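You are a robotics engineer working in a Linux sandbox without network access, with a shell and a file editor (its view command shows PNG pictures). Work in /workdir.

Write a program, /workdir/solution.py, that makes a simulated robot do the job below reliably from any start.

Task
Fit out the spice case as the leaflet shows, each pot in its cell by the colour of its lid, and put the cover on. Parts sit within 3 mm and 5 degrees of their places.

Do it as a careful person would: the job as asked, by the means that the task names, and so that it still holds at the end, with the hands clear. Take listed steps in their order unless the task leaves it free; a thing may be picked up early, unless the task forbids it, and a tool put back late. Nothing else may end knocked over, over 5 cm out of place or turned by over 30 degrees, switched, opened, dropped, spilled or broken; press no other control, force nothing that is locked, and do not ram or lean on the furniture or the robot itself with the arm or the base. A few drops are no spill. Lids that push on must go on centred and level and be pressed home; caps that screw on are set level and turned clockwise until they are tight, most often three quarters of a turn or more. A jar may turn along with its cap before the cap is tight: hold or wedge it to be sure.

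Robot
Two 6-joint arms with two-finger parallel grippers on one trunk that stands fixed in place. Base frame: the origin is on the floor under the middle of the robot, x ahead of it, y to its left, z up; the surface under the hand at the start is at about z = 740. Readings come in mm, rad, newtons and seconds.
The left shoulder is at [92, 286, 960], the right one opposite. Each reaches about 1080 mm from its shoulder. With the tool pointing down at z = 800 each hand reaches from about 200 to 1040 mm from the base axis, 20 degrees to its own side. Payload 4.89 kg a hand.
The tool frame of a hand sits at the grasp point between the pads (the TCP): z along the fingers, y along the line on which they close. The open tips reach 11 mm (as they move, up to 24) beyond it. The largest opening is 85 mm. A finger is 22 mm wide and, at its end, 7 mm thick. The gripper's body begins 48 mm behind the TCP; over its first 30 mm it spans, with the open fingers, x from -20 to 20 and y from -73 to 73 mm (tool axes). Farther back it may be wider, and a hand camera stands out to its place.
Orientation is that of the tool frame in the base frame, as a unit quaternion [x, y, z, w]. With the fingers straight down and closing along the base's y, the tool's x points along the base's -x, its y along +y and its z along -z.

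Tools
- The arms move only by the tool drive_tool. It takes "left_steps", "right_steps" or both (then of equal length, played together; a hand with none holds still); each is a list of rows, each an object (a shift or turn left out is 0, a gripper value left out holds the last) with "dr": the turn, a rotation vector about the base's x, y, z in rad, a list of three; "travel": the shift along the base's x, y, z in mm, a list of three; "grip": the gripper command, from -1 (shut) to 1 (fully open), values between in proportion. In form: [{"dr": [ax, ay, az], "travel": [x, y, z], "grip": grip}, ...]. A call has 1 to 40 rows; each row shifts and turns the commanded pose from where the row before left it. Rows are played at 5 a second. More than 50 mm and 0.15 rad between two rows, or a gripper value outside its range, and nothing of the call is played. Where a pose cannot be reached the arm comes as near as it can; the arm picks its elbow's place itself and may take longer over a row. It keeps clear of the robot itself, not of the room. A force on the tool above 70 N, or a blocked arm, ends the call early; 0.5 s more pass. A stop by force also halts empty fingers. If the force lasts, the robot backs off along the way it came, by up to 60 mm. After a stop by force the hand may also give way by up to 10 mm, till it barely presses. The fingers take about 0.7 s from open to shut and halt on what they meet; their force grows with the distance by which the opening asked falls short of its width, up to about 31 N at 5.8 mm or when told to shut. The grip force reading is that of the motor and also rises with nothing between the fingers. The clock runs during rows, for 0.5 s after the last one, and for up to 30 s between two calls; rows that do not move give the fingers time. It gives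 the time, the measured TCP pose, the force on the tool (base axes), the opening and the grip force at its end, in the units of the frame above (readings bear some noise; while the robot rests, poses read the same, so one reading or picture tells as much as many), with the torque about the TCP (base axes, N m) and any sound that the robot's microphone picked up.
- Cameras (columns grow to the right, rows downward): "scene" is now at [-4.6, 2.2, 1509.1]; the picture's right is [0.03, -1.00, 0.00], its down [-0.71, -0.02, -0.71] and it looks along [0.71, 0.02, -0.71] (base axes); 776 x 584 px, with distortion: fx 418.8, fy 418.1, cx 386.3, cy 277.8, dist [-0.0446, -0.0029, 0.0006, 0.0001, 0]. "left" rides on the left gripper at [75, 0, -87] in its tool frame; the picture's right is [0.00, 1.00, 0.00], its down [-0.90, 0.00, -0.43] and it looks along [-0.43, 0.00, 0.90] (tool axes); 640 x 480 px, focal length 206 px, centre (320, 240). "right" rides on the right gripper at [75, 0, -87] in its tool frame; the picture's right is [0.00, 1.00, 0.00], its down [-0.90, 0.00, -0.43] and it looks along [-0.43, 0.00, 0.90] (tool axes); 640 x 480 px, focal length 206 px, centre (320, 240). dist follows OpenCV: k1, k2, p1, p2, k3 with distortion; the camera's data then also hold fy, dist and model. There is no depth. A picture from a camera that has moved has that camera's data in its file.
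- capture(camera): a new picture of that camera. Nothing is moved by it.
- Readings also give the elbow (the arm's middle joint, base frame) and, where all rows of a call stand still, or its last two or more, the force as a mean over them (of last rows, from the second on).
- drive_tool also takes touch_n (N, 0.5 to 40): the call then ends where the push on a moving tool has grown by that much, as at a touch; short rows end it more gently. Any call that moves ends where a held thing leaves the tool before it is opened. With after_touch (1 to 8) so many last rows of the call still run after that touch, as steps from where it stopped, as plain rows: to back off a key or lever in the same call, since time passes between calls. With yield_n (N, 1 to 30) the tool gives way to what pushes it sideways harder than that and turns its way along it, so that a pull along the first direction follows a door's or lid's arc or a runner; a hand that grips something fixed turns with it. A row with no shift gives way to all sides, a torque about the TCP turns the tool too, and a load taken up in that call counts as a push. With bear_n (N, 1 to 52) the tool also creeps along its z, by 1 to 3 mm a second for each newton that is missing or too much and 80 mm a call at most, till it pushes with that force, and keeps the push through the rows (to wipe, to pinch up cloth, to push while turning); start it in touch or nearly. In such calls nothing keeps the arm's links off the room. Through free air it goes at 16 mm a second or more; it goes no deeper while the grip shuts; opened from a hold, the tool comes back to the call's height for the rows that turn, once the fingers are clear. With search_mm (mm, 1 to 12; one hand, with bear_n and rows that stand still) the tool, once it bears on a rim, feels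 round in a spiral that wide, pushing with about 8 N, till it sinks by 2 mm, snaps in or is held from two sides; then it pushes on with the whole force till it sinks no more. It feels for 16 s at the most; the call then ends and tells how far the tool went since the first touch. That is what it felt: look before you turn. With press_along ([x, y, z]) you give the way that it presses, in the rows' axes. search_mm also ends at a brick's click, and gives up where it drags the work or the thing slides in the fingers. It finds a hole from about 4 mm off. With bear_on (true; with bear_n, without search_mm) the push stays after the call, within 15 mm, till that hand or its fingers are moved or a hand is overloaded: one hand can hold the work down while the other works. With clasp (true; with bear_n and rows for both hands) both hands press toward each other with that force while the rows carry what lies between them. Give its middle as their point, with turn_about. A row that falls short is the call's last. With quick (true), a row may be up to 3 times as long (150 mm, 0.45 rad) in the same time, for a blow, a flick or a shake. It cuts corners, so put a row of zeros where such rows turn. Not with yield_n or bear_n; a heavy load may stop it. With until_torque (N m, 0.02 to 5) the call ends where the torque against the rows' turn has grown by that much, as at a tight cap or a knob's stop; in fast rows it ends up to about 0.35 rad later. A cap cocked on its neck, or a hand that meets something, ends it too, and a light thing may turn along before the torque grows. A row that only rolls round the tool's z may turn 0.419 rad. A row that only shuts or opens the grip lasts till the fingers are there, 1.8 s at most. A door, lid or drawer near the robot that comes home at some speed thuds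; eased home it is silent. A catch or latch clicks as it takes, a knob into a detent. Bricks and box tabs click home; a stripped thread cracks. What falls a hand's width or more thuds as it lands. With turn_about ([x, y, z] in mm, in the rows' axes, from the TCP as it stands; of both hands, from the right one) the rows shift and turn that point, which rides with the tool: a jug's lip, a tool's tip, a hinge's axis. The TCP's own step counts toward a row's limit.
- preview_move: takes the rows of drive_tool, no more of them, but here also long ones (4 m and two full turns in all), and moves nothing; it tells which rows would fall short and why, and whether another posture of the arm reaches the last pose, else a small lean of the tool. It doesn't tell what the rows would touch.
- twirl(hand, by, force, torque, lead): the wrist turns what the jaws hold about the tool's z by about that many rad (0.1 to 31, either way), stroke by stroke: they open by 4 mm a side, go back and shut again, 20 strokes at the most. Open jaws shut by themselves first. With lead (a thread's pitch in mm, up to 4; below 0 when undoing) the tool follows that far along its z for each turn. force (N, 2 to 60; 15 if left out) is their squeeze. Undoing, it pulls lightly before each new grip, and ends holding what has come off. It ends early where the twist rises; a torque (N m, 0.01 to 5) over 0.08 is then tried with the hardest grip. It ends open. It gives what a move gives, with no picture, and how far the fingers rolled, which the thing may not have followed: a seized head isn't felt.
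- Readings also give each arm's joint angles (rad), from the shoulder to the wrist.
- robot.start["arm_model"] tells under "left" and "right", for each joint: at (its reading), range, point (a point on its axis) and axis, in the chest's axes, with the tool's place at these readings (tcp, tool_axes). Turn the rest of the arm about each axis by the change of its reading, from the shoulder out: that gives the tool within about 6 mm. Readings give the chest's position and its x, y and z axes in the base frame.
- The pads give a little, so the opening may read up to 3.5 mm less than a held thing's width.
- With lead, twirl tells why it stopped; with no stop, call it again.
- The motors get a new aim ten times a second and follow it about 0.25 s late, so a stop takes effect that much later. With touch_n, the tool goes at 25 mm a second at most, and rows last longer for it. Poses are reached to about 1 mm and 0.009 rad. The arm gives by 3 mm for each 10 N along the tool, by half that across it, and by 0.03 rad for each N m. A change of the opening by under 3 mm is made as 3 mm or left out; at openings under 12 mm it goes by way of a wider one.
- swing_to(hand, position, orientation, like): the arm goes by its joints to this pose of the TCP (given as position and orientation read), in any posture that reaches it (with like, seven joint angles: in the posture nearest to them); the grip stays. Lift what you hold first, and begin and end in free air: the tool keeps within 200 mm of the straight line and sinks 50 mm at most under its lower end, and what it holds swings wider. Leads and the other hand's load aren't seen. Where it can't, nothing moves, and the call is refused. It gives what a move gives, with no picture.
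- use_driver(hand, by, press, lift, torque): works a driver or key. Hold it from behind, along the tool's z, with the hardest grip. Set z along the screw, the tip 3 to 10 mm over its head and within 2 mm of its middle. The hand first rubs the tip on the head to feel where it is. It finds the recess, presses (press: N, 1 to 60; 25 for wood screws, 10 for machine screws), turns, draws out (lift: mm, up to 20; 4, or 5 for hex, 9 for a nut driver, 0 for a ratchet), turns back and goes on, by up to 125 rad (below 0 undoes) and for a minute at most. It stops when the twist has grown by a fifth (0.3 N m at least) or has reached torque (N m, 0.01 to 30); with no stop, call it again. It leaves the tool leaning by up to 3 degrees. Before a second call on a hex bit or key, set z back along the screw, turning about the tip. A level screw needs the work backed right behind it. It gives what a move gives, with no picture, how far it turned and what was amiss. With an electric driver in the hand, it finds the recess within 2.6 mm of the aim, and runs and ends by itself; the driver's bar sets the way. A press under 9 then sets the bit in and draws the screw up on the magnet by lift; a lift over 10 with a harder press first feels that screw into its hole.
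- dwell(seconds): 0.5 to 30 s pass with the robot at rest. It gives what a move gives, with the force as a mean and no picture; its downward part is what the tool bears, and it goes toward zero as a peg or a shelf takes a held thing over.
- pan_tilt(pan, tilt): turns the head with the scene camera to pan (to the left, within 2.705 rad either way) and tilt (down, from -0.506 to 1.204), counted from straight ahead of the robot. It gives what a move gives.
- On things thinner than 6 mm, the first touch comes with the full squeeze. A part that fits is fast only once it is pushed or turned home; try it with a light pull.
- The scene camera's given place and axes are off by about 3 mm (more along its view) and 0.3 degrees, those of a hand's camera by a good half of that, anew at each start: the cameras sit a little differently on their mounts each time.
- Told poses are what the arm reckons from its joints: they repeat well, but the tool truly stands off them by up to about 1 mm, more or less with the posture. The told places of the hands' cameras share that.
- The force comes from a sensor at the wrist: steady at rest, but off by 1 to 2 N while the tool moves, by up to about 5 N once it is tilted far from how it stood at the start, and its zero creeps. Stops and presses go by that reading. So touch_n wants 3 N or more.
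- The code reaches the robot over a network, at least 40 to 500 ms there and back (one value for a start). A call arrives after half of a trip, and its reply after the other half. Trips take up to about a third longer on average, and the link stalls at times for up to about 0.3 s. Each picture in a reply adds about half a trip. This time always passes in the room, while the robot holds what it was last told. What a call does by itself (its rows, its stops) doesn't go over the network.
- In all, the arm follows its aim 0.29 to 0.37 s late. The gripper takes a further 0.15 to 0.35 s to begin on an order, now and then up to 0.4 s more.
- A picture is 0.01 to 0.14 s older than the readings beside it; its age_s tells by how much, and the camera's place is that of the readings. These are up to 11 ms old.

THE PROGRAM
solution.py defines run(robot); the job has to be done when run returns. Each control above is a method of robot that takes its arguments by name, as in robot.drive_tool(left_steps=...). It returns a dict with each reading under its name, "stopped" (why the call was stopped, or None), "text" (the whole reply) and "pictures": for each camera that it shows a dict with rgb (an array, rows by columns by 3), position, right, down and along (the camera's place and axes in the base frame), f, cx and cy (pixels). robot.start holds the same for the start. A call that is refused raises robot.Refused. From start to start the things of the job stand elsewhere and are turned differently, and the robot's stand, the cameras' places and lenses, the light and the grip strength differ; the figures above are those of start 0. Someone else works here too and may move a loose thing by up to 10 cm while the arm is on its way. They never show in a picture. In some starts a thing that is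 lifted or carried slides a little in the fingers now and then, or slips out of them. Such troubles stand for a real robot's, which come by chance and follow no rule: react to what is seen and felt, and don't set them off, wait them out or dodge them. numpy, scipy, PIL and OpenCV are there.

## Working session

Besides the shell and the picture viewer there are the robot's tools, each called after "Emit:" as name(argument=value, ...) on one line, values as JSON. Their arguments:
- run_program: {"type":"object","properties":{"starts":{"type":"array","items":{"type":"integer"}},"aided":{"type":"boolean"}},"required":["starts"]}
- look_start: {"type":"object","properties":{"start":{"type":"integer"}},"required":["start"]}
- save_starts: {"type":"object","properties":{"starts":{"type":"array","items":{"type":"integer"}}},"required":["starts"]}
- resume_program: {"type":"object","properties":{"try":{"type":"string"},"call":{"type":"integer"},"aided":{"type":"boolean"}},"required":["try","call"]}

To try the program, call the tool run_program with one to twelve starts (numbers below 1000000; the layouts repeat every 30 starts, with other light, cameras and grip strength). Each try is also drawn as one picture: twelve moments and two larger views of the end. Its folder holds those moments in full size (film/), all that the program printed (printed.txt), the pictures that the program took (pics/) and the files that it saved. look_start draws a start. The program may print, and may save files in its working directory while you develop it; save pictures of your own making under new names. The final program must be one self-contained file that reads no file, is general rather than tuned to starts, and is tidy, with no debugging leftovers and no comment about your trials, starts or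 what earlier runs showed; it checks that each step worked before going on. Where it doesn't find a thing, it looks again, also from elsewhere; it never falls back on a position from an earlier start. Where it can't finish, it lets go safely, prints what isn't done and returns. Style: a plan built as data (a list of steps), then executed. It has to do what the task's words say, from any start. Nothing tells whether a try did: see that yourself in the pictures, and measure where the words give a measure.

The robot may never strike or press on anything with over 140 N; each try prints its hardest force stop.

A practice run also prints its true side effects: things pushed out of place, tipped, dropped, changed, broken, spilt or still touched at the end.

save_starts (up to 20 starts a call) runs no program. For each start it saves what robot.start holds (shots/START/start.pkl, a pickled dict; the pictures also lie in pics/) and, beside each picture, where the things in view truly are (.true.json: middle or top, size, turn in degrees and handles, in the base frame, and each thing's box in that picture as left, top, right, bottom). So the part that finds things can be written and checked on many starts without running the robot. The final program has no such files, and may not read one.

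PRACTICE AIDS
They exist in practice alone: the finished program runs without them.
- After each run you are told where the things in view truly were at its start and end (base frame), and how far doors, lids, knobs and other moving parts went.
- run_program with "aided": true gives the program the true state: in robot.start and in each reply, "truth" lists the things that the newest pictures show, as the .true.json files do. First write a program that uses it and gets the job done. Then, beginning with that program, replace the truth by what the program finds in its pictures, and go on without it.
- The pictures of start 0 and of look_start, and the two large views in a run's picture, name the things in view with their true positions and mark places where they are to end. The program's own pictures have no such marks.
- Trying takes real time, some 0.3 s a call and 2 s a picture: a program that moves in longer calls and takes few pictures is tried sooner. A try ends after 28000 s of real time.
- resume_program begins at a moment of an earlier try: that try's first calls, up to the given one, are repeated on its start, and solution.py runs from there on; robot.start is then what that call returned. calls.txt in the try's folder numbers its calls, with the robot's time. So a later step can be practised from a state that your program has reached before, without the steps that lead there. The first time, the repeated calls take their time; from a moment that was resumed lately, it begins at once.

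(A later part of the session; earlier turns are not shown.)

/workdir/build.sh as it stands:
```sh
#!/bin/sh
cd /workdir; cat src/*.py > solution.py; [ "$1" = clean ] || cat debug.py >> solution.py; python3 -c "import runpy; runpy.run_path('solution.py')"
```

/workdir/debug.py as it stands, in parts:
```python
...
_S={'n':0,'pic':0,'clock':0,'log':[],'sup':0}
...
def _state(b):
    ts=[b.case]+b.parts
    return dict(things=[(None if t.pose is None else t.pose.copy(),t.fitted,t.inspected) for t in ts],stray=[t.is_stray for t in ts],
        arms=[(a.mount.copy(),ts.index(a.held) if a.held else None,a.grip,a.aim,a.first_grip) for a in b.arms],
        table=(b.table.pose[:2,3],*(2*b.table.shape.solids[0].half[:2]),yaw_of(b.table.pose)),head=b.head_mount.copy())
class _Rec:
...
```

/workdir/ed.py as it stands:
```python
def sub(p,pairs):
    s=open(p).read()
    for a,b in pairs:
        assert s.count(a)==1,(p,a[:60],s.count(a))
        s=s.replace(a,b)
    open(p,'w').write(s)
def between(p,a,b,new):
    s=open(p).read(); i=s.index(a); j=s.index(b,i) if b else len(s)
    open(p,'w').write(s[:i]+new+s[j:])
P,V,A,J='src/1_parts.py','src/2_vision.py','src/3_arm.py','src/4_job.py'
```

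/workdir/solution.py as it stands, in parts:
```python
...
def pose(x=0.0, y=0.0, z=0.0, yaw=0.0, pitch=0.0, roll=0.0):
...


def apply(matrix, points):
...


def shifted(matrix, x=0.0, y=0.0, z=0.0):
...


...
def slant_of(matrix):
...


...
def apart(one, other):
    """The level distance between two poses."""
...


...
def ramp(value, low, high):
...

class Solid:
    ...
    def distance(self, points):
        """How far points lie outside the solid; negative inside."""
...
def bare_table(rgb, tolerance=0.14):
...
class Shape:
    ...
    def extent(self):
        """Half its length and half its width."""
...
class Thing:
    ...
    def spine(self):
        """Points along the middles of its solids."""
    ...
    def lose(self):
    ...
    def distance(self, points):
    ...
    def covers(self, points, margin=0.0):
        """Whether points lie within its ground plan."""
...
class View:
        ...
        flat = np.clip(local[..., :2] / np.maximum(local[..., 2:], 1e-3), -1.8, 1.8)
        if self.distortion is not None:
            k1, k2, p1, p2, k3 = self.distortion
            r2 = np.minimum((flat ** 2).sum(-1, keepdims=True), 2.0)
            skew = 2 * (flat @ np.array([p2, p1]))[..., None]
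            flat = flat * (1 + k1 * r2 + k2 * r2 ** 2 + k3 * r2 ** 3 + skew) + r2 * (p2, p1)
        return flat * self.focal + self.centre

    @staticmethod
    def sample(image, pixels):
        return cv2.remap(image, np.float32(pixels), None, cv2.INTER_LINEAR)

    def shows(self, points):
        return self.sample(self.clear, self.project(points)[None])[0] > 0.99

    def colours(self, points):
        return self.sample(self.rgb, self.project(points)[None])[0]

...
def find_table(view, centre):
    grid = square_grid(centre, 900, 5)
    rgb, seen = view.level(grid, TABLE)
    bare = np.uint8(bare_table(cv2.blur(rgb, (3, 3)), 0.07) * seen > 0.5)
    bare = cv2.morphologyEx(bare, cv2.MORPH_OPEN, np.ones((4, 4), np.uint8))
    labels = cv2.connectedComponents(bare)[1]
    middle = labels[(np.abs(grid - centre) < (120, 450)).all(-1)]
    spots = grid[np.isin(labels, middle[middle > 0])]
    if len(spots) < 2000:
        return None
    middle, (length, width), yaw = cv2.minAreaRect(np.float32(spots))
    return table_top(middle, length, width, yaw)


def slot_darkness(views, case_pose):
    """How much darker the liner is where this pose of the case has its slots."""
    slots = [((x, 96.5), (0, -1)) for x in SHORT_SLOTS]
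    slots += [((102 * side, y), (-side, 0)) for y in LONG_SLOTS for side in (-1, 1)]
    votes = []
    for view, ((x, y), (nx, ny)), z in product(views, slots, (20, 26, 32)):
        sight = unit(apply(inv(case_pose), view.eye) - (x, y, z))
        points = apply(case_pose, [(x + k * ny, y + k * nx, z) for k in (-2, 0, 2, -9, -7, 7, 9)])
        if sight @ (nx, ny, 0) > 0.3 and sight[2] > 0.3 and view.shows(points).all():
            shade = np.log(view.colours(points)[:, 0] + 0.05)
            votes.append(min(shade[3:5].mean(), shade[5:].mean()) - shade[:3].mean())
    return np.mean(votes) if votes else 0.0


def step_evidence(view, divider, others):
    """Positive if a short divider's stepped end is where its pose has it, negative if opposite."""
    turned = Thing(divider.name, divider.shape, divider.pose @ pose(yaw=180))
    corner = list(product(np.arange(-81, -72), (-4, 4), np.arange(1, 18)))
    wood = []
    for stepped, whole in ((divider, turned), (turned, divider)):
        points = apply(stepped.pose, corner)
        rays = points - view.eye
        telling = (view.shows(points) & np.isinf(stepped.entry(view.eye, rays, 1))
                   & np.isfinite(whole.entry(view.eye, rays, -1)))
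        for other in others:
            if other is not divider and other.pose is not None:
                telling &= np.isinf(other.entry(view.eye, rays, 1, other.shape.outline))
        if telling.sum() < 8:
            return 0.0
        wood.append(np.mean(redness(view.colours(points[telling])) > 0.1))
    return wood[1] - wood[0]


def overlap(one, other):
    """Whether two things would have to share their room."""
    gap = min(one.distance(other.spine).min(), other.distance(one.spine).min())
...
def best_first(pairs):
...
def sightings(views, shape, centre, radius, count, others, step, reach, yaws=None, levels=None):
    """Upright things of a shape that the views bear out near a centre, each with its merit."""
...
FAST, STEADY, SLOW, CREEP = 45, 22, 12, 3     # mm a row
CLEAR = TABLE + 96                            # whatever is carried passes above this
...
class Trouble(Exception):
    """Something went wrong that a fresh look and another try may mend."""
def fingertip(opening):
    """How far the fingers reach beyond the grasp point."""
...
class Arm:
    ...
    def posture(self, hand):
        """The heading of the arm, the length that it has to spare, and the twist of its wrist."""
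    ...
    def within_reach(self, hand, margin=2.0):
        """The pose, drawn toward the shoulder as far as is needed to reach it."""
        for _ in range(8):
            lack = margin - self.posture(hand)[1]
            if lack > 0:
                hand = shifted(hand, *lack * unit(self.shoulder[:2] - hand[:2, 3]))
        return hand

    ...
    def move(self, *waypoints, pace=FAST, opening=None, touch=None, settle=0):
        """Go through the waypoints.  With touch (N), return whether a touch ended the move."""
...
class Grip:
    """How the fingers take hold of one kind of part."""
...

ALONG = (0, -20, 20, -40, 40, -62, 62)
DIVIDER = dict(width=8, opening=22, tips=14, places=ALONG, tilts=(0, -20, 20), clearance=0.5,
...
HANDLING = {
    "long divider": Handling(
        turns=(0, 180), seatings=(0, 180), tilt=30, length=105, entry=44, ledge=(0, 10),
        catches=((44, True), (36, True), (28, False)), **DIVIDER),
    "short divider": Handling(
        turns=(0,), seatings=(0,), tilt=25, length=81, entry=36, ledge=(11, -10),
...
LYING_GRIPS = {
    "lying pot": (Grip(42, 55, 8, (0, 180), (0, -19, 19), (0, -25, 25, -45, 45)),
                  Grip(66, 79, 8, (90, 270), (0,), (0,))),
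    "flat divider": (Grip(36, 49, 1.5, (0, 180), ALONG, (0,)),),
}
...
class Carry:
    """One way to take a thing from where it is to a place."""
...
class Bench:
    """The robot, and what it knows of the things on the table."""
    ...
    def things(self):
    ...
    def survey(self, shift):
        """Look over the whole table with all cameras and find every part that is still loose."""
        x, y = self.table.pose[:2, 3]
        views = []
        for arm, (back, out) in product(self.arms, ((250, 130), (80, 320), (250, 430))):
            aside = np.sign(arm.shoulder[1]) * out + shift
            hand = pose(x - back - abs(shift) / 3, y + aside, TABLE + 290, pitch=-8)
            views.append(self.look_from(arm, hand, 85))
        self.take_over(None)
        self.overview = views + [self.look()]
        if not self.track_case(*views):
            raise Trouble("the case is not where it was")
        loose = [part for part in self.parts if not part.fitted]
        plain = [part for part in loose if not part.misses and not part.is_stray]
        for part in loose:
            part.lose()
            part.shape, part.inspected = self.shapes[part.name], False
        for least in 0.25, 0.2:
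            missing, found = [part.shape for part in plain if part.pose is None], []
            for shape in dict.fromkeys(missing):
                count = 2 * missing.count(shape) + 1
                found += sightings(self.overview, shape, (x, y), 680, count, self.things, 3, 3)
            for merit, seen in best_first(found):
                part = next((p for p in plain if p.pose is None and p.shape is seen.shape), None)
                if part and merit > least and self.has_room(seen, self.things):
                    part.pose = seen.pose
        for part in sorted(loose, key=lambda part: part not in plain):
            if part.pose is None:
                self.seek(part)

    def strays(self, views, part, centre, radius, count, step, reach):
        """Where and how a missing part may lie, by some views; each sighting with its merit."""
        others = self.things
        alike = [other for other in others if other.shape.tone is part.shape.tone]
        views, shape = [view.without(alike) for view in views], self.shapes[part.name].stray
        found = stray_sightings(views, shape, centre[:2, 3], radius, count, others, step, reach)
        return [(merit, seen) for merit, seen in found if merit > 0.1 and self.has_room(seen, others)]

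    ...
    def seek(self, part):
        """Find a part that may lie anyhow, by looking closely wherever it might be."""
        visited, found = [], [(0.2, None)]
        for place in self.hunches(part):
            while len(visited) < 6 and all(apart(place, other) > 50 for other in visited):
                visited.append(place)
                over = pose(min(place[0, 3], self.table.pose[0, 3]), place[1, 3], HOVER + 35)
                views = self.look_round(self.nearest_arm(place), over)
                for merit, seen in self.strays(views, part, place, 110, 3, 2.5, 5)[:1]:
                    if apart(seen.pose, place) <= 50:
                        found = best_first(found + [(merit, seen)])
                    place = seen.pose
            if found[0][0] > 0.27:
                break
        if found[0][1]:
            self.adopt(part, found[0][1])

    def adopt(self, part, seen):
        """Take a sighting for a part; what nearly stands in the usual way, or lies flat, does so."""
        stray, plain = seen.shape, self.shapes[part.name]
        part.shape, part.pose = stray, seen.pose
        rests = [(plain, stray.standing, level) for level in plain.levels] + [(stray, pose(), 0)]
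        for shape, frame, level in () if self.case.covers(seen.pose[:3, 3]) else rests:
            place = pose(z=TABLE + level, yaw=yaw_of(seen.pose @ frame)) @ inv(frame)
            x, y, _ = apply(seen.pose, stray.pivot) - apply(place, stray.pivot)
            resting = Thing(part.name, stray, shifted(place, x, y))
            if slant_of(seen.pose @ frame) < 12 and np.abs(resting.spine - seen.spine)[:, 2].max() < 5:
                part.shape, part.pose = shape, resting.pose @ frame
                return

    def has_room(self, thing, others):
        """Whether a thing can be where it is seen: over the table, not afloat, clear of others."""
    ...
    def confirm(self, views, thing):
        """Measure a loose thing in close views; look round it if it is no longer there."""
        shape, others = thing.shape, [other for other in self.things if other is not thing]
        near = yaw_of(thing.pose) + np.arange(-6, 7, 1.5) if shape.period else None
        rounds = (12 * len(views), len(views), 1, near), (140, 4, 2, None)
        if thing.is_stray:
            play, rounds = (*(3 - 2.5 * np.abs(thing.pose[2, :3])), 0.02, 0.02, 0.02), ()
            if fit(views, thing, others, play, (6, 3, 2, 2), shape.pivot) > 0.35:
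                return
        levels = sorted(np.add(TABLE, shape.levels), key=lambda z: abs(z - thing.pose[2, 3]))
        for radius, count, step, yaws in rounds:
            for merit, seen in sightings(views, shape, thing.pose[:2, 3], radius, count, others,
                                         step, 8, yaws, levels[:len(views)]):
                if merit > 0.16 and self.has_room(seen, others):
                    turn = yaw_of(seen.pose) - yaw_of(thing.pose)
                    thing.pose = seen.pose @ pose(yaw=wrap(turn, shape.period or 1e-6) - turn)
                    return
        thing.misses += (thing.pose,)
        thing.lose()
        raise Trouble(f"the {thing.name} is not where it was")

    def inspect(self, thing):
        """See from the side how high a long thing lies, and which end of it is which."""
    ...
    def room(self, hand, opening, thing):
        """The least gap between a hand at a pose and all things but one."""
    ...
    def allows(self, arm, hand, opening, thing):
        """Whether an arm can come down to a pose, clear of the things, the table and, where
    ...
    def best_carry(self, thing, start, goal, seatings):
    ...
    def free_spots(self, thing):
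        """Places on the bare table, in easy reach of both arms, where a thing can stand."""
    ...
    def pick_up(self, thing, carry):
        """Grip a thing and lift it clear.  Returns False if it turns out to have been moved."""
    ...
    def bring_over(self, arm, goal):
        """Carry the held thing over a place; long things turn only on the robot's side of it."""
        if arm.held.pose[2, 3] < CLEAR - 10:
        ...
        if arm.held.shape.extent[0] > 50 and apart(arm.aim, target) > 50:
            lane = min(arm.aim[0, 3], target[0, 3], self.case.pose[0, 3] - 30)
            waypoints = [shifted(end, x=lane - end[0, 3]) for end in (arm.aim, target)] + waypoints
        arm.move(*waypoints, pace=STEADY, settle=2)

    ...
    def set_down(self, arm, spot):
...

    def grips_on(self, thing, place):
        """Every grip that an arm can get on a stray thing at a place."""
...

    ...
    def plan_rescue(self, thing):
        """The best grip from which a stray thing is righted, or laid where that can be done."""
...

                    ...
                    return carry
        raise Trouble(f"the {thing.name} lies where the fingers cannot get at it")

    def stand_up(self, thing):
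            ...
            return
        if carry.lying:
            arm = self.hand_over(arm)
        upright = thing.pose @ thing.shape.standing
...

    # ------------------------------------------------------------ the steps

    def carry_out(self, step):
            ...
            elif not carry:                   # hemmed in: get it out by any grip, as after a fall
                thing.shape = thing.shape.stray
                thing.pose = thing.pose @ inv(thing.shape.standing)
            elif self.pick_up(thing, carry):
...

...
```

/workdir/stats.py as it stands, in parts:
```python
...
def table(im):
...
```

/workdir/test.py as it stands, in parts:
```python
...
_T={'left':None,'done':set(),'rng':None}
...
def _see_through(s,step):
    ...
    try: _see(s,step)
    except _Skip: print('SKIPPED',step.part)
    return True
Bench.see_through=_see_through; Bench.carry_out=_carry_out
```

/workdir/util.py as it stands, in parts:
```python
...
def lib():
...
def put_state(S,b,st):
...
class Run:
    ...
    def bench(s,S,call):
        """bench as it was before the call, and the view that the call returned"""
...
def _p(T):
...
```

```bash
cd /workdir; python3 sum.py 17 | grep -v '^   \.\.$' | cut -c1-200 | head -120
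```

```text
== 017_start11
c36 long divider  L
  c47 TEXT test drop at (731.35 229.20 836.37 | -72.43 -0.1 -0.1)  
  c Trouble with the long divider: test drop.  
  c50 TRUTH long divider [735. 267. 744.] -84.0 tilt 90  
  c69 STRAYS long divider [856. 293.] 0.34 (716.19 265.05 742.72 | -84.05 0.0 -89.4) [0.2, 0.18]  
  c75 STRAYS long divider [734. 267.] 0.42 (716.21 264.80 742.89 | -83.98 0.0 -91.5) [0.42, 0.41, 0.41, 0.34]  
  c75 FALLEN long divider (734.10 266.69 740.00 | -83.98 0.0 0.0) None  
c75 long divider 
  c Trouble with the long divider: the long divider lies where the fingers cannot get at it.  
  c97 STRAYS long divider [734. 267.] 0.40 (716.16 265.05 743.11 | -84.03 -0.1 -92.3) [0.4, 0.4, 0.36, 0.32]  
  c97 FALLEN long divider (734.05 266.92 740.00 | -84.03 0.0 0.0) None  
c97 long divider 
  c Trouble with the long divider: the long divider lies where the fingers cannot get at it.  
  c119 STRAYS long divider [734. 267.] 0.40 (716.10 264.85 742.67 | -83.99 -0.0 -91.7) [0.4, 0.4, 0.4, 0.38]  
  c119 FALLEN long divider (734.00 266.74 740.00 | -83.99 0.0 0.0) None  
c119 long divider 
  c Trouble with the long divider: the long divider lies where the fingers cannot get at it.  
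  c141 STRAYS long divider [734. 267.] 0.40 (716.17 264.75 742.51 | -84.04 -0.1 -91.6) [0.4, 0.4, 0.39, 0.35]  
  c141 FALLEN long divider (734.06 266.62 740.00 | -84.04 0.0 0.0) None  
  c SKIPPED long divider  
c141 long divider 
  c Trouble with the long divider: the long divider lies where the fingers cannot get at it.  
  c163 STRAYS long divider [734. 267.] 0.40 (716.10 264.70 742.54 | -84.02 -0.0 -91.9) [0.4, 0.4, 0.4, 0.33]  
  c163 FALLEN long divider (734.00 266.58 740.00 | -84.02 0.0 0.0) None  
c163 long divider 
  c Trouble with the long divider: the long divider lies where the fingers cannot get at it.  
  c185 STRAYS long divider [734. 267.] 0.40 (716.15 264.90 742.47 | -84.00 -0.0 -91.5) [0.4, 0.4, 0.39, 0.34]  
  c185 FALLEN long divider (734.04 266.78 740.00 | -84.00 0.0 0.0) None  
c185 long divider 
  c Trouble with the long divider: the long divider lies where the fingers cannot get at it.  
  c207 STRAYS long divider [734. 267.] 0.41 (716.04 264.83 742.62 | -84.03 -0.0 -91.8) [0.41, 0.41, 0.41, 0.36]  
  c207 FALLEN long divider (733.94 266.70 740.00 | -84.03 0.0 0.0) None  
c207 long divider 
  c Trouble with the long divider: the long divider lies where the fingers cannot get at it.  
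  c229 STRAYS long divider [734. 267.] 0.41 (716.17 264.87 742.72 | -84.03 0.0 -91.8) [0.4, 0.4, 0.4, 0.37]  
  c229 FALLEN long divider (734.07 266.74 740.00 | -84.03 0.0 0.0) None  
  c SKIPPED long divider  
c229 long divider 
  c Trouble with the long divider: the long divider lies where the fingers cannot get at it.  
  c251 STRAYS long divider [734. 267.] 0.40 (715.81 264.85 741.94 | -84.00 0.0 -89.8) [0.4, 0.4, 0.39, 0.36]  
  c251 FALLEN long divider (733.72 266.73 740.00 | -84.00 0.0 0.0) None  
c251 long divider 
  c Trouble with the long divider: the long divider lies where the fingers cannot get at it.  
  c273 STRAYS long divider [827. 282.] 0.36 (716.35 265.13 742.00 | -84.08 -0.0 -88.8) [0.36, 0.36, 0.35, 0.24]  
  c279 STRAYS long divider [734. 267.] 0.41 (716.07 264.75 742.87 | -84.00 0.1 -91.6) [0.41, 0.41, 0.41, 0.38]  
  c285 STRAYS long divider [734. 267.]  []  
  c285 FALLEN long divider (733.96 266.63 740.00 | -84.00 0.0 0.0) None  
  c285 long divider None [0.2, 0.1]  
c285 long divider 
  c Trouble with the long divider: the long divider lies where the fingers cannot get at it.  
  c307 STRAYS long divider [734. 267.] 0.40 (716.25 264.97 742.78 | -84.02 -0.1 -90.3) [0.39, 0.39, 0.39, 0.32]  
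  c307 FALLEN long divider (734.15 266.84 740.00 | -84.02 0.0 0.0) None  
c307 long divider 
  c Trouble with the long divider: the long divider lies where the fingers cannot get at it.  
  c329 STRAYS long divider [827. 282.] 0.36 (716.11 264.95 741.34 | -84.03 0.1 -88.6) [0.36, 0.36, 0.35, 0.25]  
  c335 STRAYS long divider [734. 267.] 0.41 (716.17 264.80 742.68 | -84.00 0.1 -91.4) [0.41, 0.4, 0.4, 0.37]  
  c341 STRAYS long divider [734. 267.]  []  
  c341 long divider None [0.24, 0.2, 0.11, 0.11, 0.1, 0.05]  
  c341 FALLEN long divider (734.07 266.68 740.00 | -84.00 0.0 0.0) None  
  c SKIPPED long divider  
c341 short divider  R
  c353 TEXT test drop at (520.70 -75.09 836.54 | -167.83 -0.3 -0.0)  
  c Trouble with the short divider: test drop.  
  c356 TRUTH short divider [ 518. -116.  754.] -170.0 tilt 92  
  c375 STRAYS short divider [521. -75.] 0.64 (517.36 -134.18 752.19 | 10.02 -11.6 -92.2) [0.63, 0.63, 0.44, 0.42]  
  c382 STRAYS long divider [734. 267.] 0.41 (716.12 264.98 742.46 | -84.03 -0.1 -91.5) [0.41, 0.41, 0.4, 0.38]  
  c382 FALLEN long divider (734.01 266.85 740.00 | -84.03 0.0 0.0) None  
  c382 FALLEN short divider (515.19 -116.45 747.62 | 10.02 -11.6 -2.2) None  
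c382 short divider  R
  c Trouble with the short divider: the fingers met something on their way.  
  c411 STRAYS long divider [734. 267.] 0.40 (716.03 264.84 742.68 | -84.02 -0.0 -90.7) [0.4, 0.4, 0.4, 0.36]  
  c418 STRAYS short divider [ 517. -116.] 0.60 (517.78 -133.83 752.28 | 10.06 -11.7 -92.3) [0.59, 0.59, 0.4, 0.39]  
  c418 FALLEN long divider (733.93 266.72 740.00 | -84.02 0.0 0.0) None  
  c418 FALLEN short divider (515.61 -116.11 747.65 | 10.06 -11.7 -2.3) None  
c418 short divider  R
  c Trouble with the short divider: the fingers met something on their way.  
  c446 STRAYS long divider [734. 267.] 0.40 (716.12 264.88 743.21 | -83.99 -0.0 -92.1) [0.4, 0.4, 0.39, 0.33]  
  c453 STRAYS short divider [ 516. -116.] 0.60 (517.80 -133.79 751.84 | 10.08 -11.8 -91.3) [0.6, 0.59, 0.41, 0.4]  
  c453 FALLEN long divider (734.01 266.77 740.00 | -83.99 0.0 0.0) None  
  c453 FALLEN short divider (515.54 -116.00 747.53 | 10.08 -11.8 -1.3) None  
c453 short divider  R
  c Trouble with the short divider: the fingers met something on their way.  
  c481 STRAYS long divider [734. 267.] 0.41 (716.23 264.86 742.73 | -84.02 -0.0 -90.7) [0.41, 0.41, 0.4, 0.37]  
  c488 STRAYS short divider [ 518. -116.] 0.59 (517.65 -133.96 752.40 | 10.11 -11.8 -92.6) [0.59, 0.57, 0.42, 0.38]  
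  c488 FALLEN long divider (734.13 266.74 740.00 | -84.02 0.0 0.0) None  
  c488 FALLEN short divider (515.49 -116.27 747.68 | 10.11 -11.8 -2.6) None  
  c SKIPPED short divider  
c488 short divider  R
  c494 TEXT hand over  
   .. relay gap-0.2
  c511 TRUTH short divider [631. -14. 758.] 105.0 tilt 0  
   .. R
  c520 TEXT test drop at (760.46 -2.38 835.74 | -175.41 0.0 0.0)  
  c Trouble with the short divider: test drop.  
  c523 TRUTH short divider [745. -24. 773.] -171.0 tilt 91  
  c542 STRAYS short divider [629. -10.] 0.66 (740.75 -7.53 772.38 | -170.88 -14.9 -91.0) [0.66, 0.65, 0.65, 0.65]  
  c548 STRAYS short divider [743. -25.] 0.71 (740.79 -6.55 772.51 | -170.98 -14.8 -92.0) [0.7, 0.69, 0.48, 0.46]  
  c555 STRAYS long divider [734. 267.] 0.43 (716.15 264.98 742.50 | -84.03 -0.2 -91.5) [0.43, 0.42, 0.42, 0.42]  
  c555 FALLEN long divider (734.04 266.85 740.00 | -84.03 0.0 0.0) None  
  c555 FALLEN short divider (742.42 -24.36 768.03 | -170.98 -14.8 -2.0) None  
c555 short divider  L
  c561 TEXT ['stopped in row 7 (left hand): the held thing left the tool; the commanded pose is now the measured one']  
  c Trouble with the short divider: the short divider slipped out of the fingers.  
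  c564 TRUTH short divider [749. -22. 772.] -169.0 tilt 91  
  c583 STRAYS long divider [734. 267.] 0.41 (716.06 264.76 742.62 | -84.03 0.1 -91.6) [0.41, 0.41, 0.41, 0.37]  
  c590 STRAYS short divider [742. -25.] 0.68 (744.31 -5.74 772.12 | -169.24 -14.4 -92.9) [0.67, 0.67, 0.47, 0.47]  
  c590 FALLEN long divider (733.96 266.63 740.00 | -84.03 0.0 0.0) None  
  c590 FALLEN short divider (746.42 -23.43 767.36 | -169.24 -14.4 -2.9) None  
c590 short divider  L
  c597 TEXT hand over  
   .. relay gap-0.3 L
  c624 TEXT ['heard: thud']  
  c624 TEXT test drop at (630.74 -9.15 836.56 | 138.42 0.1 -0.1)  
  c Trouble with the short divider: test drop.  
  c627 TRUTH short divider [610. -23. 744.] 109.0 tilt 90  
  c646 STRAYS short divider [ 693. -161.] 0.33 (598.58 -38.92 741.18 | -71.26 0.3 -85.6) [0.29, 0.28, 0.28, 0.19]  
  c652 STRAYS short divider [616. -33.] 0.69 (626.33 -13.96 742.37 | 108.73 -0.0 -89.5) [0.69, 0.69, 0.62, 0.55]  
  c659 STRAYS long divider [734. 267.] 0.43 (716.18 264.79 742.59 | -84.02 0.0 -92.0) [0.43, 0.43, 0.42, 0.42]  
  c659 FALLEN long divider (734.07 266.66 740.00 | -84.02 0.0 0.0) None  
```

```bash
cd /workdir; python3 sum.py 17:11 | grep -v '^   \.\.$' | grep -v 'long divider\|STRAYS' | cut -c1-150 | tail -22; python3 sum.py 17:6 | grep -v '^   \.\.$' | cut -c1-150 | sed 's/Trouble with the //' | head -36
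```

```text
  c SKIPPED short divider  
c724 short divider  L
  c Trouble with the short divider: the short divider did not meet the case.  
   .. relay gap0.1
c768 short divider  L
  c Trouble with the short divider: the short divider did not meet the case.  
   .. relay gap-0.0
c812 short divider  L
  c824 TRUTH short divider [756.  54. 843.] -175.0 tilt 1  
   .. c824 held[-1.4 0.0 -7.5|-0.3 2.0]
  c Trouble with the short divider: the short divider did not meet the case.  
   .. relay
  c829 TRUTH short divider [620. 174. 850.] 150.0 tilt 2  
   .. gap5.2 relay
  c835 TRUTH short divider [622. -16. 850.] 105.0 tilt 1  
   .. c835 held[0.5 -0.0 -3.4|0.1 -0.4] gap0.6
c862 short divider  L
  c Trouble with the short divider: the short divider did not meet the case.  
   .. relay gap2.3
  c SKIPPED short divider  
  c The case is fitted out and covered.  
  c909 END real 2624 cpu 882 seated 0 [c909 p346 t2753] EN
== 017_start6
c35 long divider 
  c37 TRUTH paprika pot [802. 348. 773.] -136.0 tilt 0  
   .. L(tilt -10,0)
  c46 TEXT test drop at (793.33 257.48 836.01 | -91.31 -0.2 -0.0)  
  c long divider: test drop.  
  c49 TRUTH long divider [878. 258. 775.] -91.0 tilt 72  
  c68 STRAYS long divider [930. 255.] 0.58 (894.89 257.00 779.66 | 88.71 0.3 -108.4) [0.57, 0.57, 0.57, 0.57]  
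  c74 STRAYS long divider [879. 257.] 0.58 (894.32 256.53 780.02 | 88.60 0.1 -109.3) [0.57, 0.57, 0.37, 0.37]  
  c74 FALLEN long divider (878.65 256.89 770.30 | 88.60 0.1 -19.3) None  
c74 long divider 
  c long divider: the long divider lies where the fingers cannot get at it.  
  c96 STRAYS long divider [879. 257.] 0.56 (894.69 256.95 780.16 | 88.67 0.3 -109.0) [0.56, 0.56, 0.38, 0.38]  
  c96 FALLEN long divider (878.98 257.25 770.51 | 88.67 0.3 -19.0) None  
c96 long divider 
  c long divider: the long divider lies where the fingers cannot get at it.  
  c118 STRAYS long divider [879. 257.] 0.58 (894.43 256.76 780.22 | 88.66 0.3 -109.8) [0.58, 0.58, 0.38, 0.37]  
  c118 FALLEN long divider (878.84 257.07 770.37 | 88.66 0.3 -19.8) None  
c118 long divider 
  c long divider: the long divider lies where the fingers cannot get at it.  
  c140 STRAYS long divider [879. 257.] 0.58 (893.41 256.98 780.11 | 88.70 0.4 -109.1) [0.56, 0.56, 0.39, 0.38]  
  c140 FALLEN long divider (877.72 257.26 770.43 | 88.70 0.4 -19.1) None  
  c SKIPPED long divider  
c140 long divider 
  c long divider: the long divider lies where the fingers cannot get at it.  
  c162 STRAYS long divider [878. 257.] 0.58 (892.84 256.81 779.92 | 88.67 0.2 -110.5) [0.57, 0.57, 0.4, 0.38]  
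  c162 FALLEN long divider (877.39 257.13 769.86 | 88.67 0.2 -20.5) None  
c162 long divider 
  c long divider: the long divider lies where the fingers cannot get at it.  
  c184 STRAYS long divider [877. 257.] 0.58 (893.10 256.95 779.86 | 88.71 0.3 -110.3) [0.57, 0.57, 0.4, 0.38]  
  c184 FALLEN long divider (877.62 257.24 769.85 | 88.71 0.3 -20.3) None  
c184 long divider 
  c long divider: the long divider lies where the fingers cannot get at it.  
  c206 STRAYS long divider [878. 257.] 0.59 (893.58 256.92 779.65 | 88.66 0.4 -109.0) [0.57, 0.57, 0.39, 0.37]  
  c206 FALLEN long divider (877.87 257.23 770.01 | 88.66 0.4 -19.0) None  
c206 long divider 
```

```bash
cd /workdir && python3 sum.py 17:6 | grep -v '^   \.\.$' | grep -v 'long divider\|STRAYS' | cut -c1-150 | sed 's/Trouble with the //' | head -30; python3 - <<'E'
import util,numpy as np,cv2
S=util.lib(); ims=[]
for rn,c in (('17:11',71),('17:11',373),('17:11',546),('17:6',70),('17:6',72),('17:11',493)):
    R=util.Run(rn); c=min(R.pic,key=lambda k:abs(k-c)); ims.append(cv2.imread(R.pic[c])[:380,60:580])
cv2.imwrite('/tmp/m.png',np.vstack([np.hstack(ims[:3]),np.hstack(ims[3:])]))
R=util.Run('17:11')
for c in list(range(385,388))+list(range(557,562)):
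    n,kw,r,st=R.L[c]
    s='left' if 'left_steps' in kw else 'right'
    if 'left_position' in r: print(c,s[0],len(kw[s+'_steps']),r['clock'],(r.get('stopped') or '')[:20],np.round(r[s+'_position'],1),np.round(r[s+'_wrist_force'],1),r[s+'_grip_width'],r[s+'_grip_force'])
E
```

```text
== 017_start6
  c37 TRUTH paprika pot [802. 348. 773.] -136.0 tilt 0  
   .. L(tilt -10,0)
  c46 TEXT test drop at (793.33 257.48 836.01 | -91.31 -0.2 -0.0)  
c316 short divider  R(tilt -5,0)
  c327 TEXT test drop at (671.68 -330.53 836.24 | -94.06 -0.2 0.0)  
  c short divider: test drop.  
  c330 TRUTH short divider [ 671. -315.  776.] -94.0 tilt 11  
c349 short divider  R(tilt -5,0)
  c361 TEXT test drop at (669.78 -145.59 835.47 | -49.34 0.0 -0.1)  
  c short divider: test drop.  
  c364 TRUTH short divider [ 662. -229.  762.] -78.0 tilt 86  
  c364 TRUTH short divider [ 698. -334.  776.] -94.0 tilt 0  
  c364 TRUTH short divider [ 730. -336.  776.] -94.0 tilt 0  
  c396 FALLEN short divider (662.44 -230.66 755.37 | 101.42 11.7 2.4) None  
c396 short divider  L
  c402 TEXT hand over  
   .. relay c411 held[-4.8 1.6 -0.1|-0.1 -0.0] gap0.8 L
  c short divider: the short divider did not meet the case.  
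   .. relay gap-0.1
c462 short divider  L
  c short divider: the short divider did not meet the case.  
   .. relay gap-0.1
  c SKIPPED short divider  
c508 short divider  L
  c520 TEXT test drop at (613.86 -129.73 814.10 | -90.65 0.2 0.3)  
  c short divider: test drop.  
  c523 TRUTH short divider [ 614. -128.  758.] -91.0 tilt 0  
c542 short divider  L
  c short divider: the short divider did not meet the case.  
386 r 3 1288.1  [ 511.6 -114.6  840.5] [ 0.3 -0.8  0.6] 49.2 0.1
387 r 14 1291.6 stopped in row 14 (r [ 512.1 -116.5  784.7] [ 0.6 -0.9  1.5] 49.2 0.0
558 l 3 1792.9  [748.6 -25.2 840.1] [1.6 0.7 0.7] 49.2 0.0
559 l 10 1795.8  [748.9 -24.4 791.9] [1.4 0.6 0.1] 49.2 0.1
560 l 1 1797.5  [748.8 -24.4 791.9] [1.9 1.2 0.2] 36.0 42.7
561 l 8 1799.6 stopped in row 7 (le [748.8 -24.7 864. ] [ 1.6  1.  -0.7] 0.0 34.2
```

View /tmp/m.png

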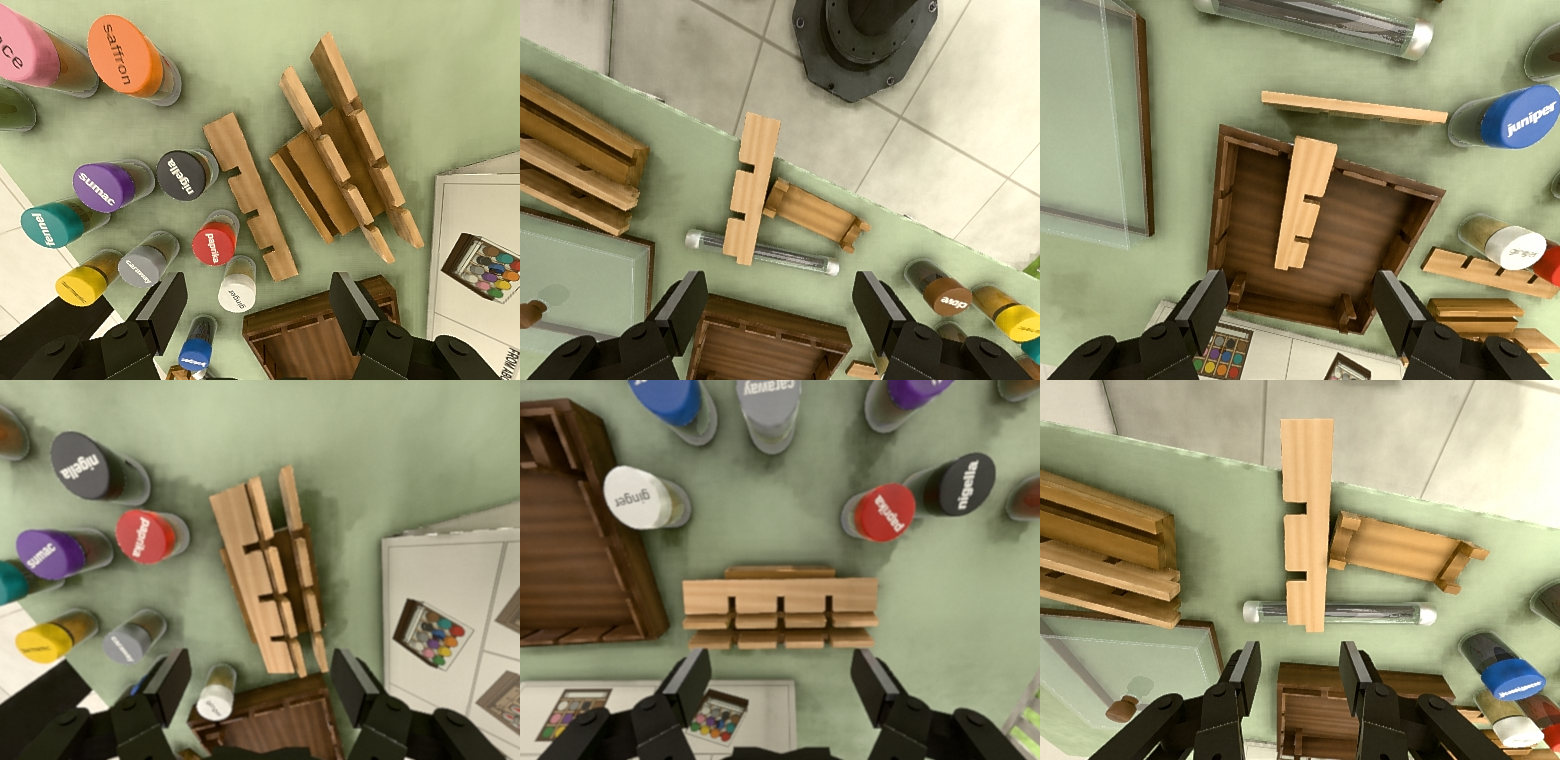

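```bash
cd /workdir && python3 - <<'E'
from ed import *
between(J,"        for least in 0.25, 0.2:","    def strays(",'''        self.pick_out(plain, 0.25)
        self.pick_out(plain, 0.2)
        for part in sorted(loose, key=plain.__contains__):
            if part.pose is None:
                self.seek(part)
        self.pick_out(loose, 0.1)

    def pick_out(self, parts, least):
        """Find in the overview those of some parts that stand upright and show with some merit."""
        def standing(merit, seen):
            return merit + 0.12 * any(norm((seen.pose - part.last_seen)[:3, 3]) < 6 for part in parts
                                      if part.shape is seen.shape and part.last_seen is not None)

        missing, found = [part.shape for part in parts if part.pose is None], []
        for shape in dict.fromkeys(missing):
            found += sightings(self.overview, shape, self.table.pose[:2, 3], 680,
                               2 * missing.count(shape) + 1, self.things, step=3, reach=3)
        for merit, seen in best_first((standing(*pair), pair[1]) for pair in found):
            part = next((p for p in parts if p.pose is None and p.shape is seen.shape), None)
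            if part and merit > least and self.has_room(seen, self.things):
                part.pose = seen.pose

''')
sub(J,[('''        visited, found = [], [(0.2, None)]
''','''        part.lose()
        visited, found = [], [(0.2, None)]
'''),
("        part.shape, part.pose = stray, seen.pose\n","        part.shape, part.pose, part.inspected = stray, seen.pose, True\n"),
("                part.shape, part.pose = shape, resting.pose @ frame\n","                part.shape, part.pose, part.inspected = shape, resting.pose @ frame, shape is stray\n"),
('''    "flat divider": (Grip(36, 49, 1.5, (0, 180), ALONG, (0,)),),''','''    "flat divider": (Grip(36, 48, -10, (0, 180), ALONG, (0,)),
                     Grip(36, 46, 1.5, (0, 180), ALONG, (0,))),'''),
("ALONG = (0, -20, 20, -40, 40, -62, 62)","ALONG = (0, -20, 20, -40, 40, -60, 60, -75, 75, -95, 95)"),
('''            lane = min(arm.aim[0, 3], target[0, 3], self.case.pose[0, 3] - 30)
            waypoints = [shifted(end, x=lane - end[0, 3]) for end in (arm.aim, target)] + waypoints
''','''            limit = self.case.pose[0, 3] - 30
            waypoints[:0] = [shifted(end, x=min(limit - end[0, 3], 0)) for end in (arm.aim, target)]
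'''),
])
between(J,"    def grips_on(","    @staticmethod\n    def can_right",'''    def seen_through(self, hand, opening):
        """The share of a hand's fingertips in whose place some view shows the bare table."""
        tips = apply(hand, list(product((-11, 0, 11), (-opening / 2 - 5, opening / 2 + 5),
                                        [2 - fingertip(opening)])))
        return np.max([bare_table(view.colours(tips)) * view.shows(tips)
                       for view in self.overview], 0).mean()

    def grips_on(self, thing, place):
        """Every grip that an arm can get on a stray thing at a place."""
        grips = [(HANDLING[self.shapes[thing.name].kind], thing.shape.standing, False)]
        grips += [(grip, pose(), True) for grip in LYING_GRIPS.get(thing.shape.kind, ())]
        for (grip, frame, lying), arm in product(grips, self.arms):
            for x, turn, tilt in product(grip.places, {*grip.turns, grip.turns[0] + 180}, grip.tilts):
                pick = frame @ grip.hand(x, turn, tilt)
                hand = place @ pick
                if (abs(x) < thing.shape.extent[0] and slant_of(hand) < 50
                        and self.allows(arm, hand, grip.opening, thing)):
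                    cost = (slant_of(hand) / 15 + 10 * abs(hand[2, 1]) + abs(tilt) / 10
                            + abs(x) / 30 + grip.tips / 8 + (arm.posture(hand)[2] / 80) ** 2
                            - min(self.room(hand, grip.opening, thing), 8)
                            - 12 * self.seen_through(hand, grip.opening)
                            + sum(20 * ramp(apart(hand, miss), 35, 0) for miss in thing.misses))
                    yield Carry(arm, grip.width, grip.opening, pick, pick, cost=cost, lying=lying)

''')
between(J,'        raise Trouble(f"the {thing.name} lies where',"        if carry.lying:\n",'''        return None

    def hindrance(self, thing):
        """The loose part that most keeps the fingers from a stray thing."""
        def innocence(other):
            place, other.pose = other.pose, None
            to_blame = any(self.grips_on(thing, thing.pose))
            other.pose = place
            return not to_blame, thing.distance(other.spine).min()

        near = [other for other in self.things[1:] if not other.fitted and not other.is_stray
                and thing.distance(other.spine).min() < 70]
        if not near:
            raise Trouble(f"the {thing.name} lies where the fingers cannot get at it")
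        return min(near, key=innocence)

    def move_aside(self, thing, stray):
        """Stand a part well away from a stray one."""
        for spot in self.free_spots(thing):
            if not stray.covers(spot[:3, 3], 60 + thing.shape.extent[1]):
                carry = self.best_carry(thing, thing.pose, spot, HANDLING[thing.shape.kind].turns)
                if carry:
                    if self.pick_up(thing, carry):
                        self.set_down(carry.arm, spot @ pose(yaw=carry.seating))
                    return
        raise Trouble(f"the {thing.name} cannot be moved out of the way")

    def stand_up(self, thing, carry):
        """Put a stray thing back on its foot, or first lay it where there is room to do so."""
        arm = carry.arm
        with suppress(Trouble):
            self.pick_up(thing, carry)
        if not arm.held:
            return
        self.vacated = []
        arm.move(shifted(arm.aim, z=max(CLEAR + 10 - thing.spine[:, 2].min(), 15)), pace=SLOW)
        if carry.spot is not None:
            self.set_down(arm, carry.spot)
            return
''')
sub(J,[('''            if thing.is_stray:
                self.stand_up(thing)
                continue
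''','''            if thing.is_stray:
                thing = self.recover(thing)
                if not thing:
                    continue
'''),("        for _ in range(8):\n            goal = self.case.pose @ step.place","        for _ in range(20):\n            goal = self.case.pose @ step.place"),
('''    # ------------------------------------------------------------ the steps
''','''    def recover(self, stray):
        """Do the next thing that helps a stray part to its foot.  If a like part is in the way,
        return that: it is best fitted first."""
        if not stray.inspected:
            return self.seek(stray)
        stray.inspected = False
        carry = self.plan_rescue(stray)
        if carry:
            return self.stand_up(stray, carry)
        other = self.hindrance(stray)
        if other.name == stray.name and not self.case.covers(stray.spine, 20).any():
            return other
        return self.move_aside(other, stray)

    # ------------------------------------------------------------ the steps
'''),
('''                thing.shape = thing.shape.stray
''','''                thing.shape, thing.inspected = thing.shape.stray, True
'''),
])
sub('test.py',[("    except _Skip: print('SKIPPED',step.part)\n    return True","    except _Skip:\n        print('SKIPPED',step.part)\n        if 'divider' in step.part: return False\n        for p in s.parts:\n            if p.name==step.part: p.fitted=p.pose is not None\n    return True")])
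E
cat > mk.py <<'E'
"""mk.py [test SEED ONLY] [resume run:start call] -> solution.py"""
import sys,os,pickle,base64,util,inspect
os.system('./build.sh'); a=sys.argv[1:]; out=''
if 'test' in a:
    i=a.index('test'); out+=open('test.py').read()+'_SEED=%s; _ONLY=%r\n'%(a[i+1],[x for x in a[i+2].split(',') if x!='all'])
if 'resume' in a:
    i=a.index('resume'); R=util.Run(a[i+1]); c=int(a[i+2])
    out+='\nimport base64,types\n_S0,_ST=_pk.loads(base64.b64decode(%r))\n'%base64.b64encode(pickle.dumps((R.L[0][2],R.L[c+1][3])))+inspect.getsource(util.put_state)+'''
_ri=_Rec.__init__
def _ri2(s,r):
    class X: pass
    x=X(); x.start={**_S0,**r.start,'pictures':_S0['pictures']}; x.Refused=r.Refused; _ri(s,x); s.r=r
_Rec.__init__=_ri2
_bi=Bench.__init__
def _bi2(s,*a):
    _bi(s,*a); put_state(types.SimpleNamespace(table_top=table_top),s,_ST); _S['bench']=s
    for t,l in zip([s.case]+s.parts,_ST.get('last',[])): t.last_seen=l
    if '_T' in globals(): _T['done']|={id(p) for p in s.parts if p.pose is None or p.is_stray}
Bench.__init__=_bi2; Bench.find_case=lambda s:None
'''
open('solution.py','a').write(out)
E
sed -i 's/stray=\[t.is_stray for t in ts\],/stray=[t.is_stray for t in ts],last=[t.last_seen for t in ts],/' debug.py
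cat > t19.py <<'E'
import util,sys,numpy as np,time
from util import _p
S=util.lib()
def at(rn,c):
    R=util.Run(rn); b,_,_=R.bench(S,c+1); last=max(k for k in R.pic if k<=c and R.L[k][1]['camera']=='scene')
    b.overview=[R.bench(S,k)[2] for k in [k for k in R.pic if k<=last][-7:]]; return R,b
if __name__=='__main__':
  for a in sys.argv[1:]:
    rn,c=a.rsplit(':',1); R,b=at(rn,int(c))
    for p in b.parts:
        if p.is_stray and p.pose is not None:
            t=time.time(); c=b.plan_rescue(p); print(a,p.name,_p(p.pose))
            if c: print('    ',c.arm.side,_p(c.pick),'%.1f'%c.cost,c.lying,_p(c.spot),'%.1fs'%(time.time()-t))
            else: h=b.hindrance(p); print('    hindrance',h.name,_p(h.pose))
E
python3 t19.py 17:11:75 17:11:382 17:11:555 17:6:74; head -3 runs/017_start11/calls.txt; sed -n 47,48p runs/017_start11/calls.txt; python3 mk.py test 0 all
```

```text
17:11:75 long divider (734.10 266.69 740.00 | -83.98 0.0 0.0)
    hindrance black pot (685.71 332.33 739.42 | 0.00 -0.0 -0.0)
17:11:382 long divider (734.01 266.85 740.00 | -84.03 0.0 0.0)
    hindrance black pot (685.91 332.19 739.44 | -0.00 -0.0 0.0)
17:11:382 short divider (515.19 -116.45 747.62 | 10.02 -11.6 -2.2)
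     right (40.00 0.00 24.38 | 0.00 0.0 0.0) -17.2 True None 0.4s
17:11:555 long divider (734.04 266.85 740.00 | -84.03 0.0 0.0)
    hindrance black pot (686.17 332.26 739.44 | 0.00 -0.0 -0.0)
17:11:555 short divider (742.42 -24.36 768.03 | -170.98 -14.8 -2.0)
     left (0.00 0.00 12.88 | 180.00 0.0 0.0) -7.8 True None 0.4s
17:6:74 long divider (878.65 256.89 770.30 | 88.60 0.1 -19.3)
    hindrance long divider (903.45 255.84 757.02 | 88.70 -0.0 0.0)
1 3.1 s drive_tool
2 6.3 s drive_tool
3 6.5 s capture
47 121.4 s drive_tool
48 125.1 s drive_tool
```

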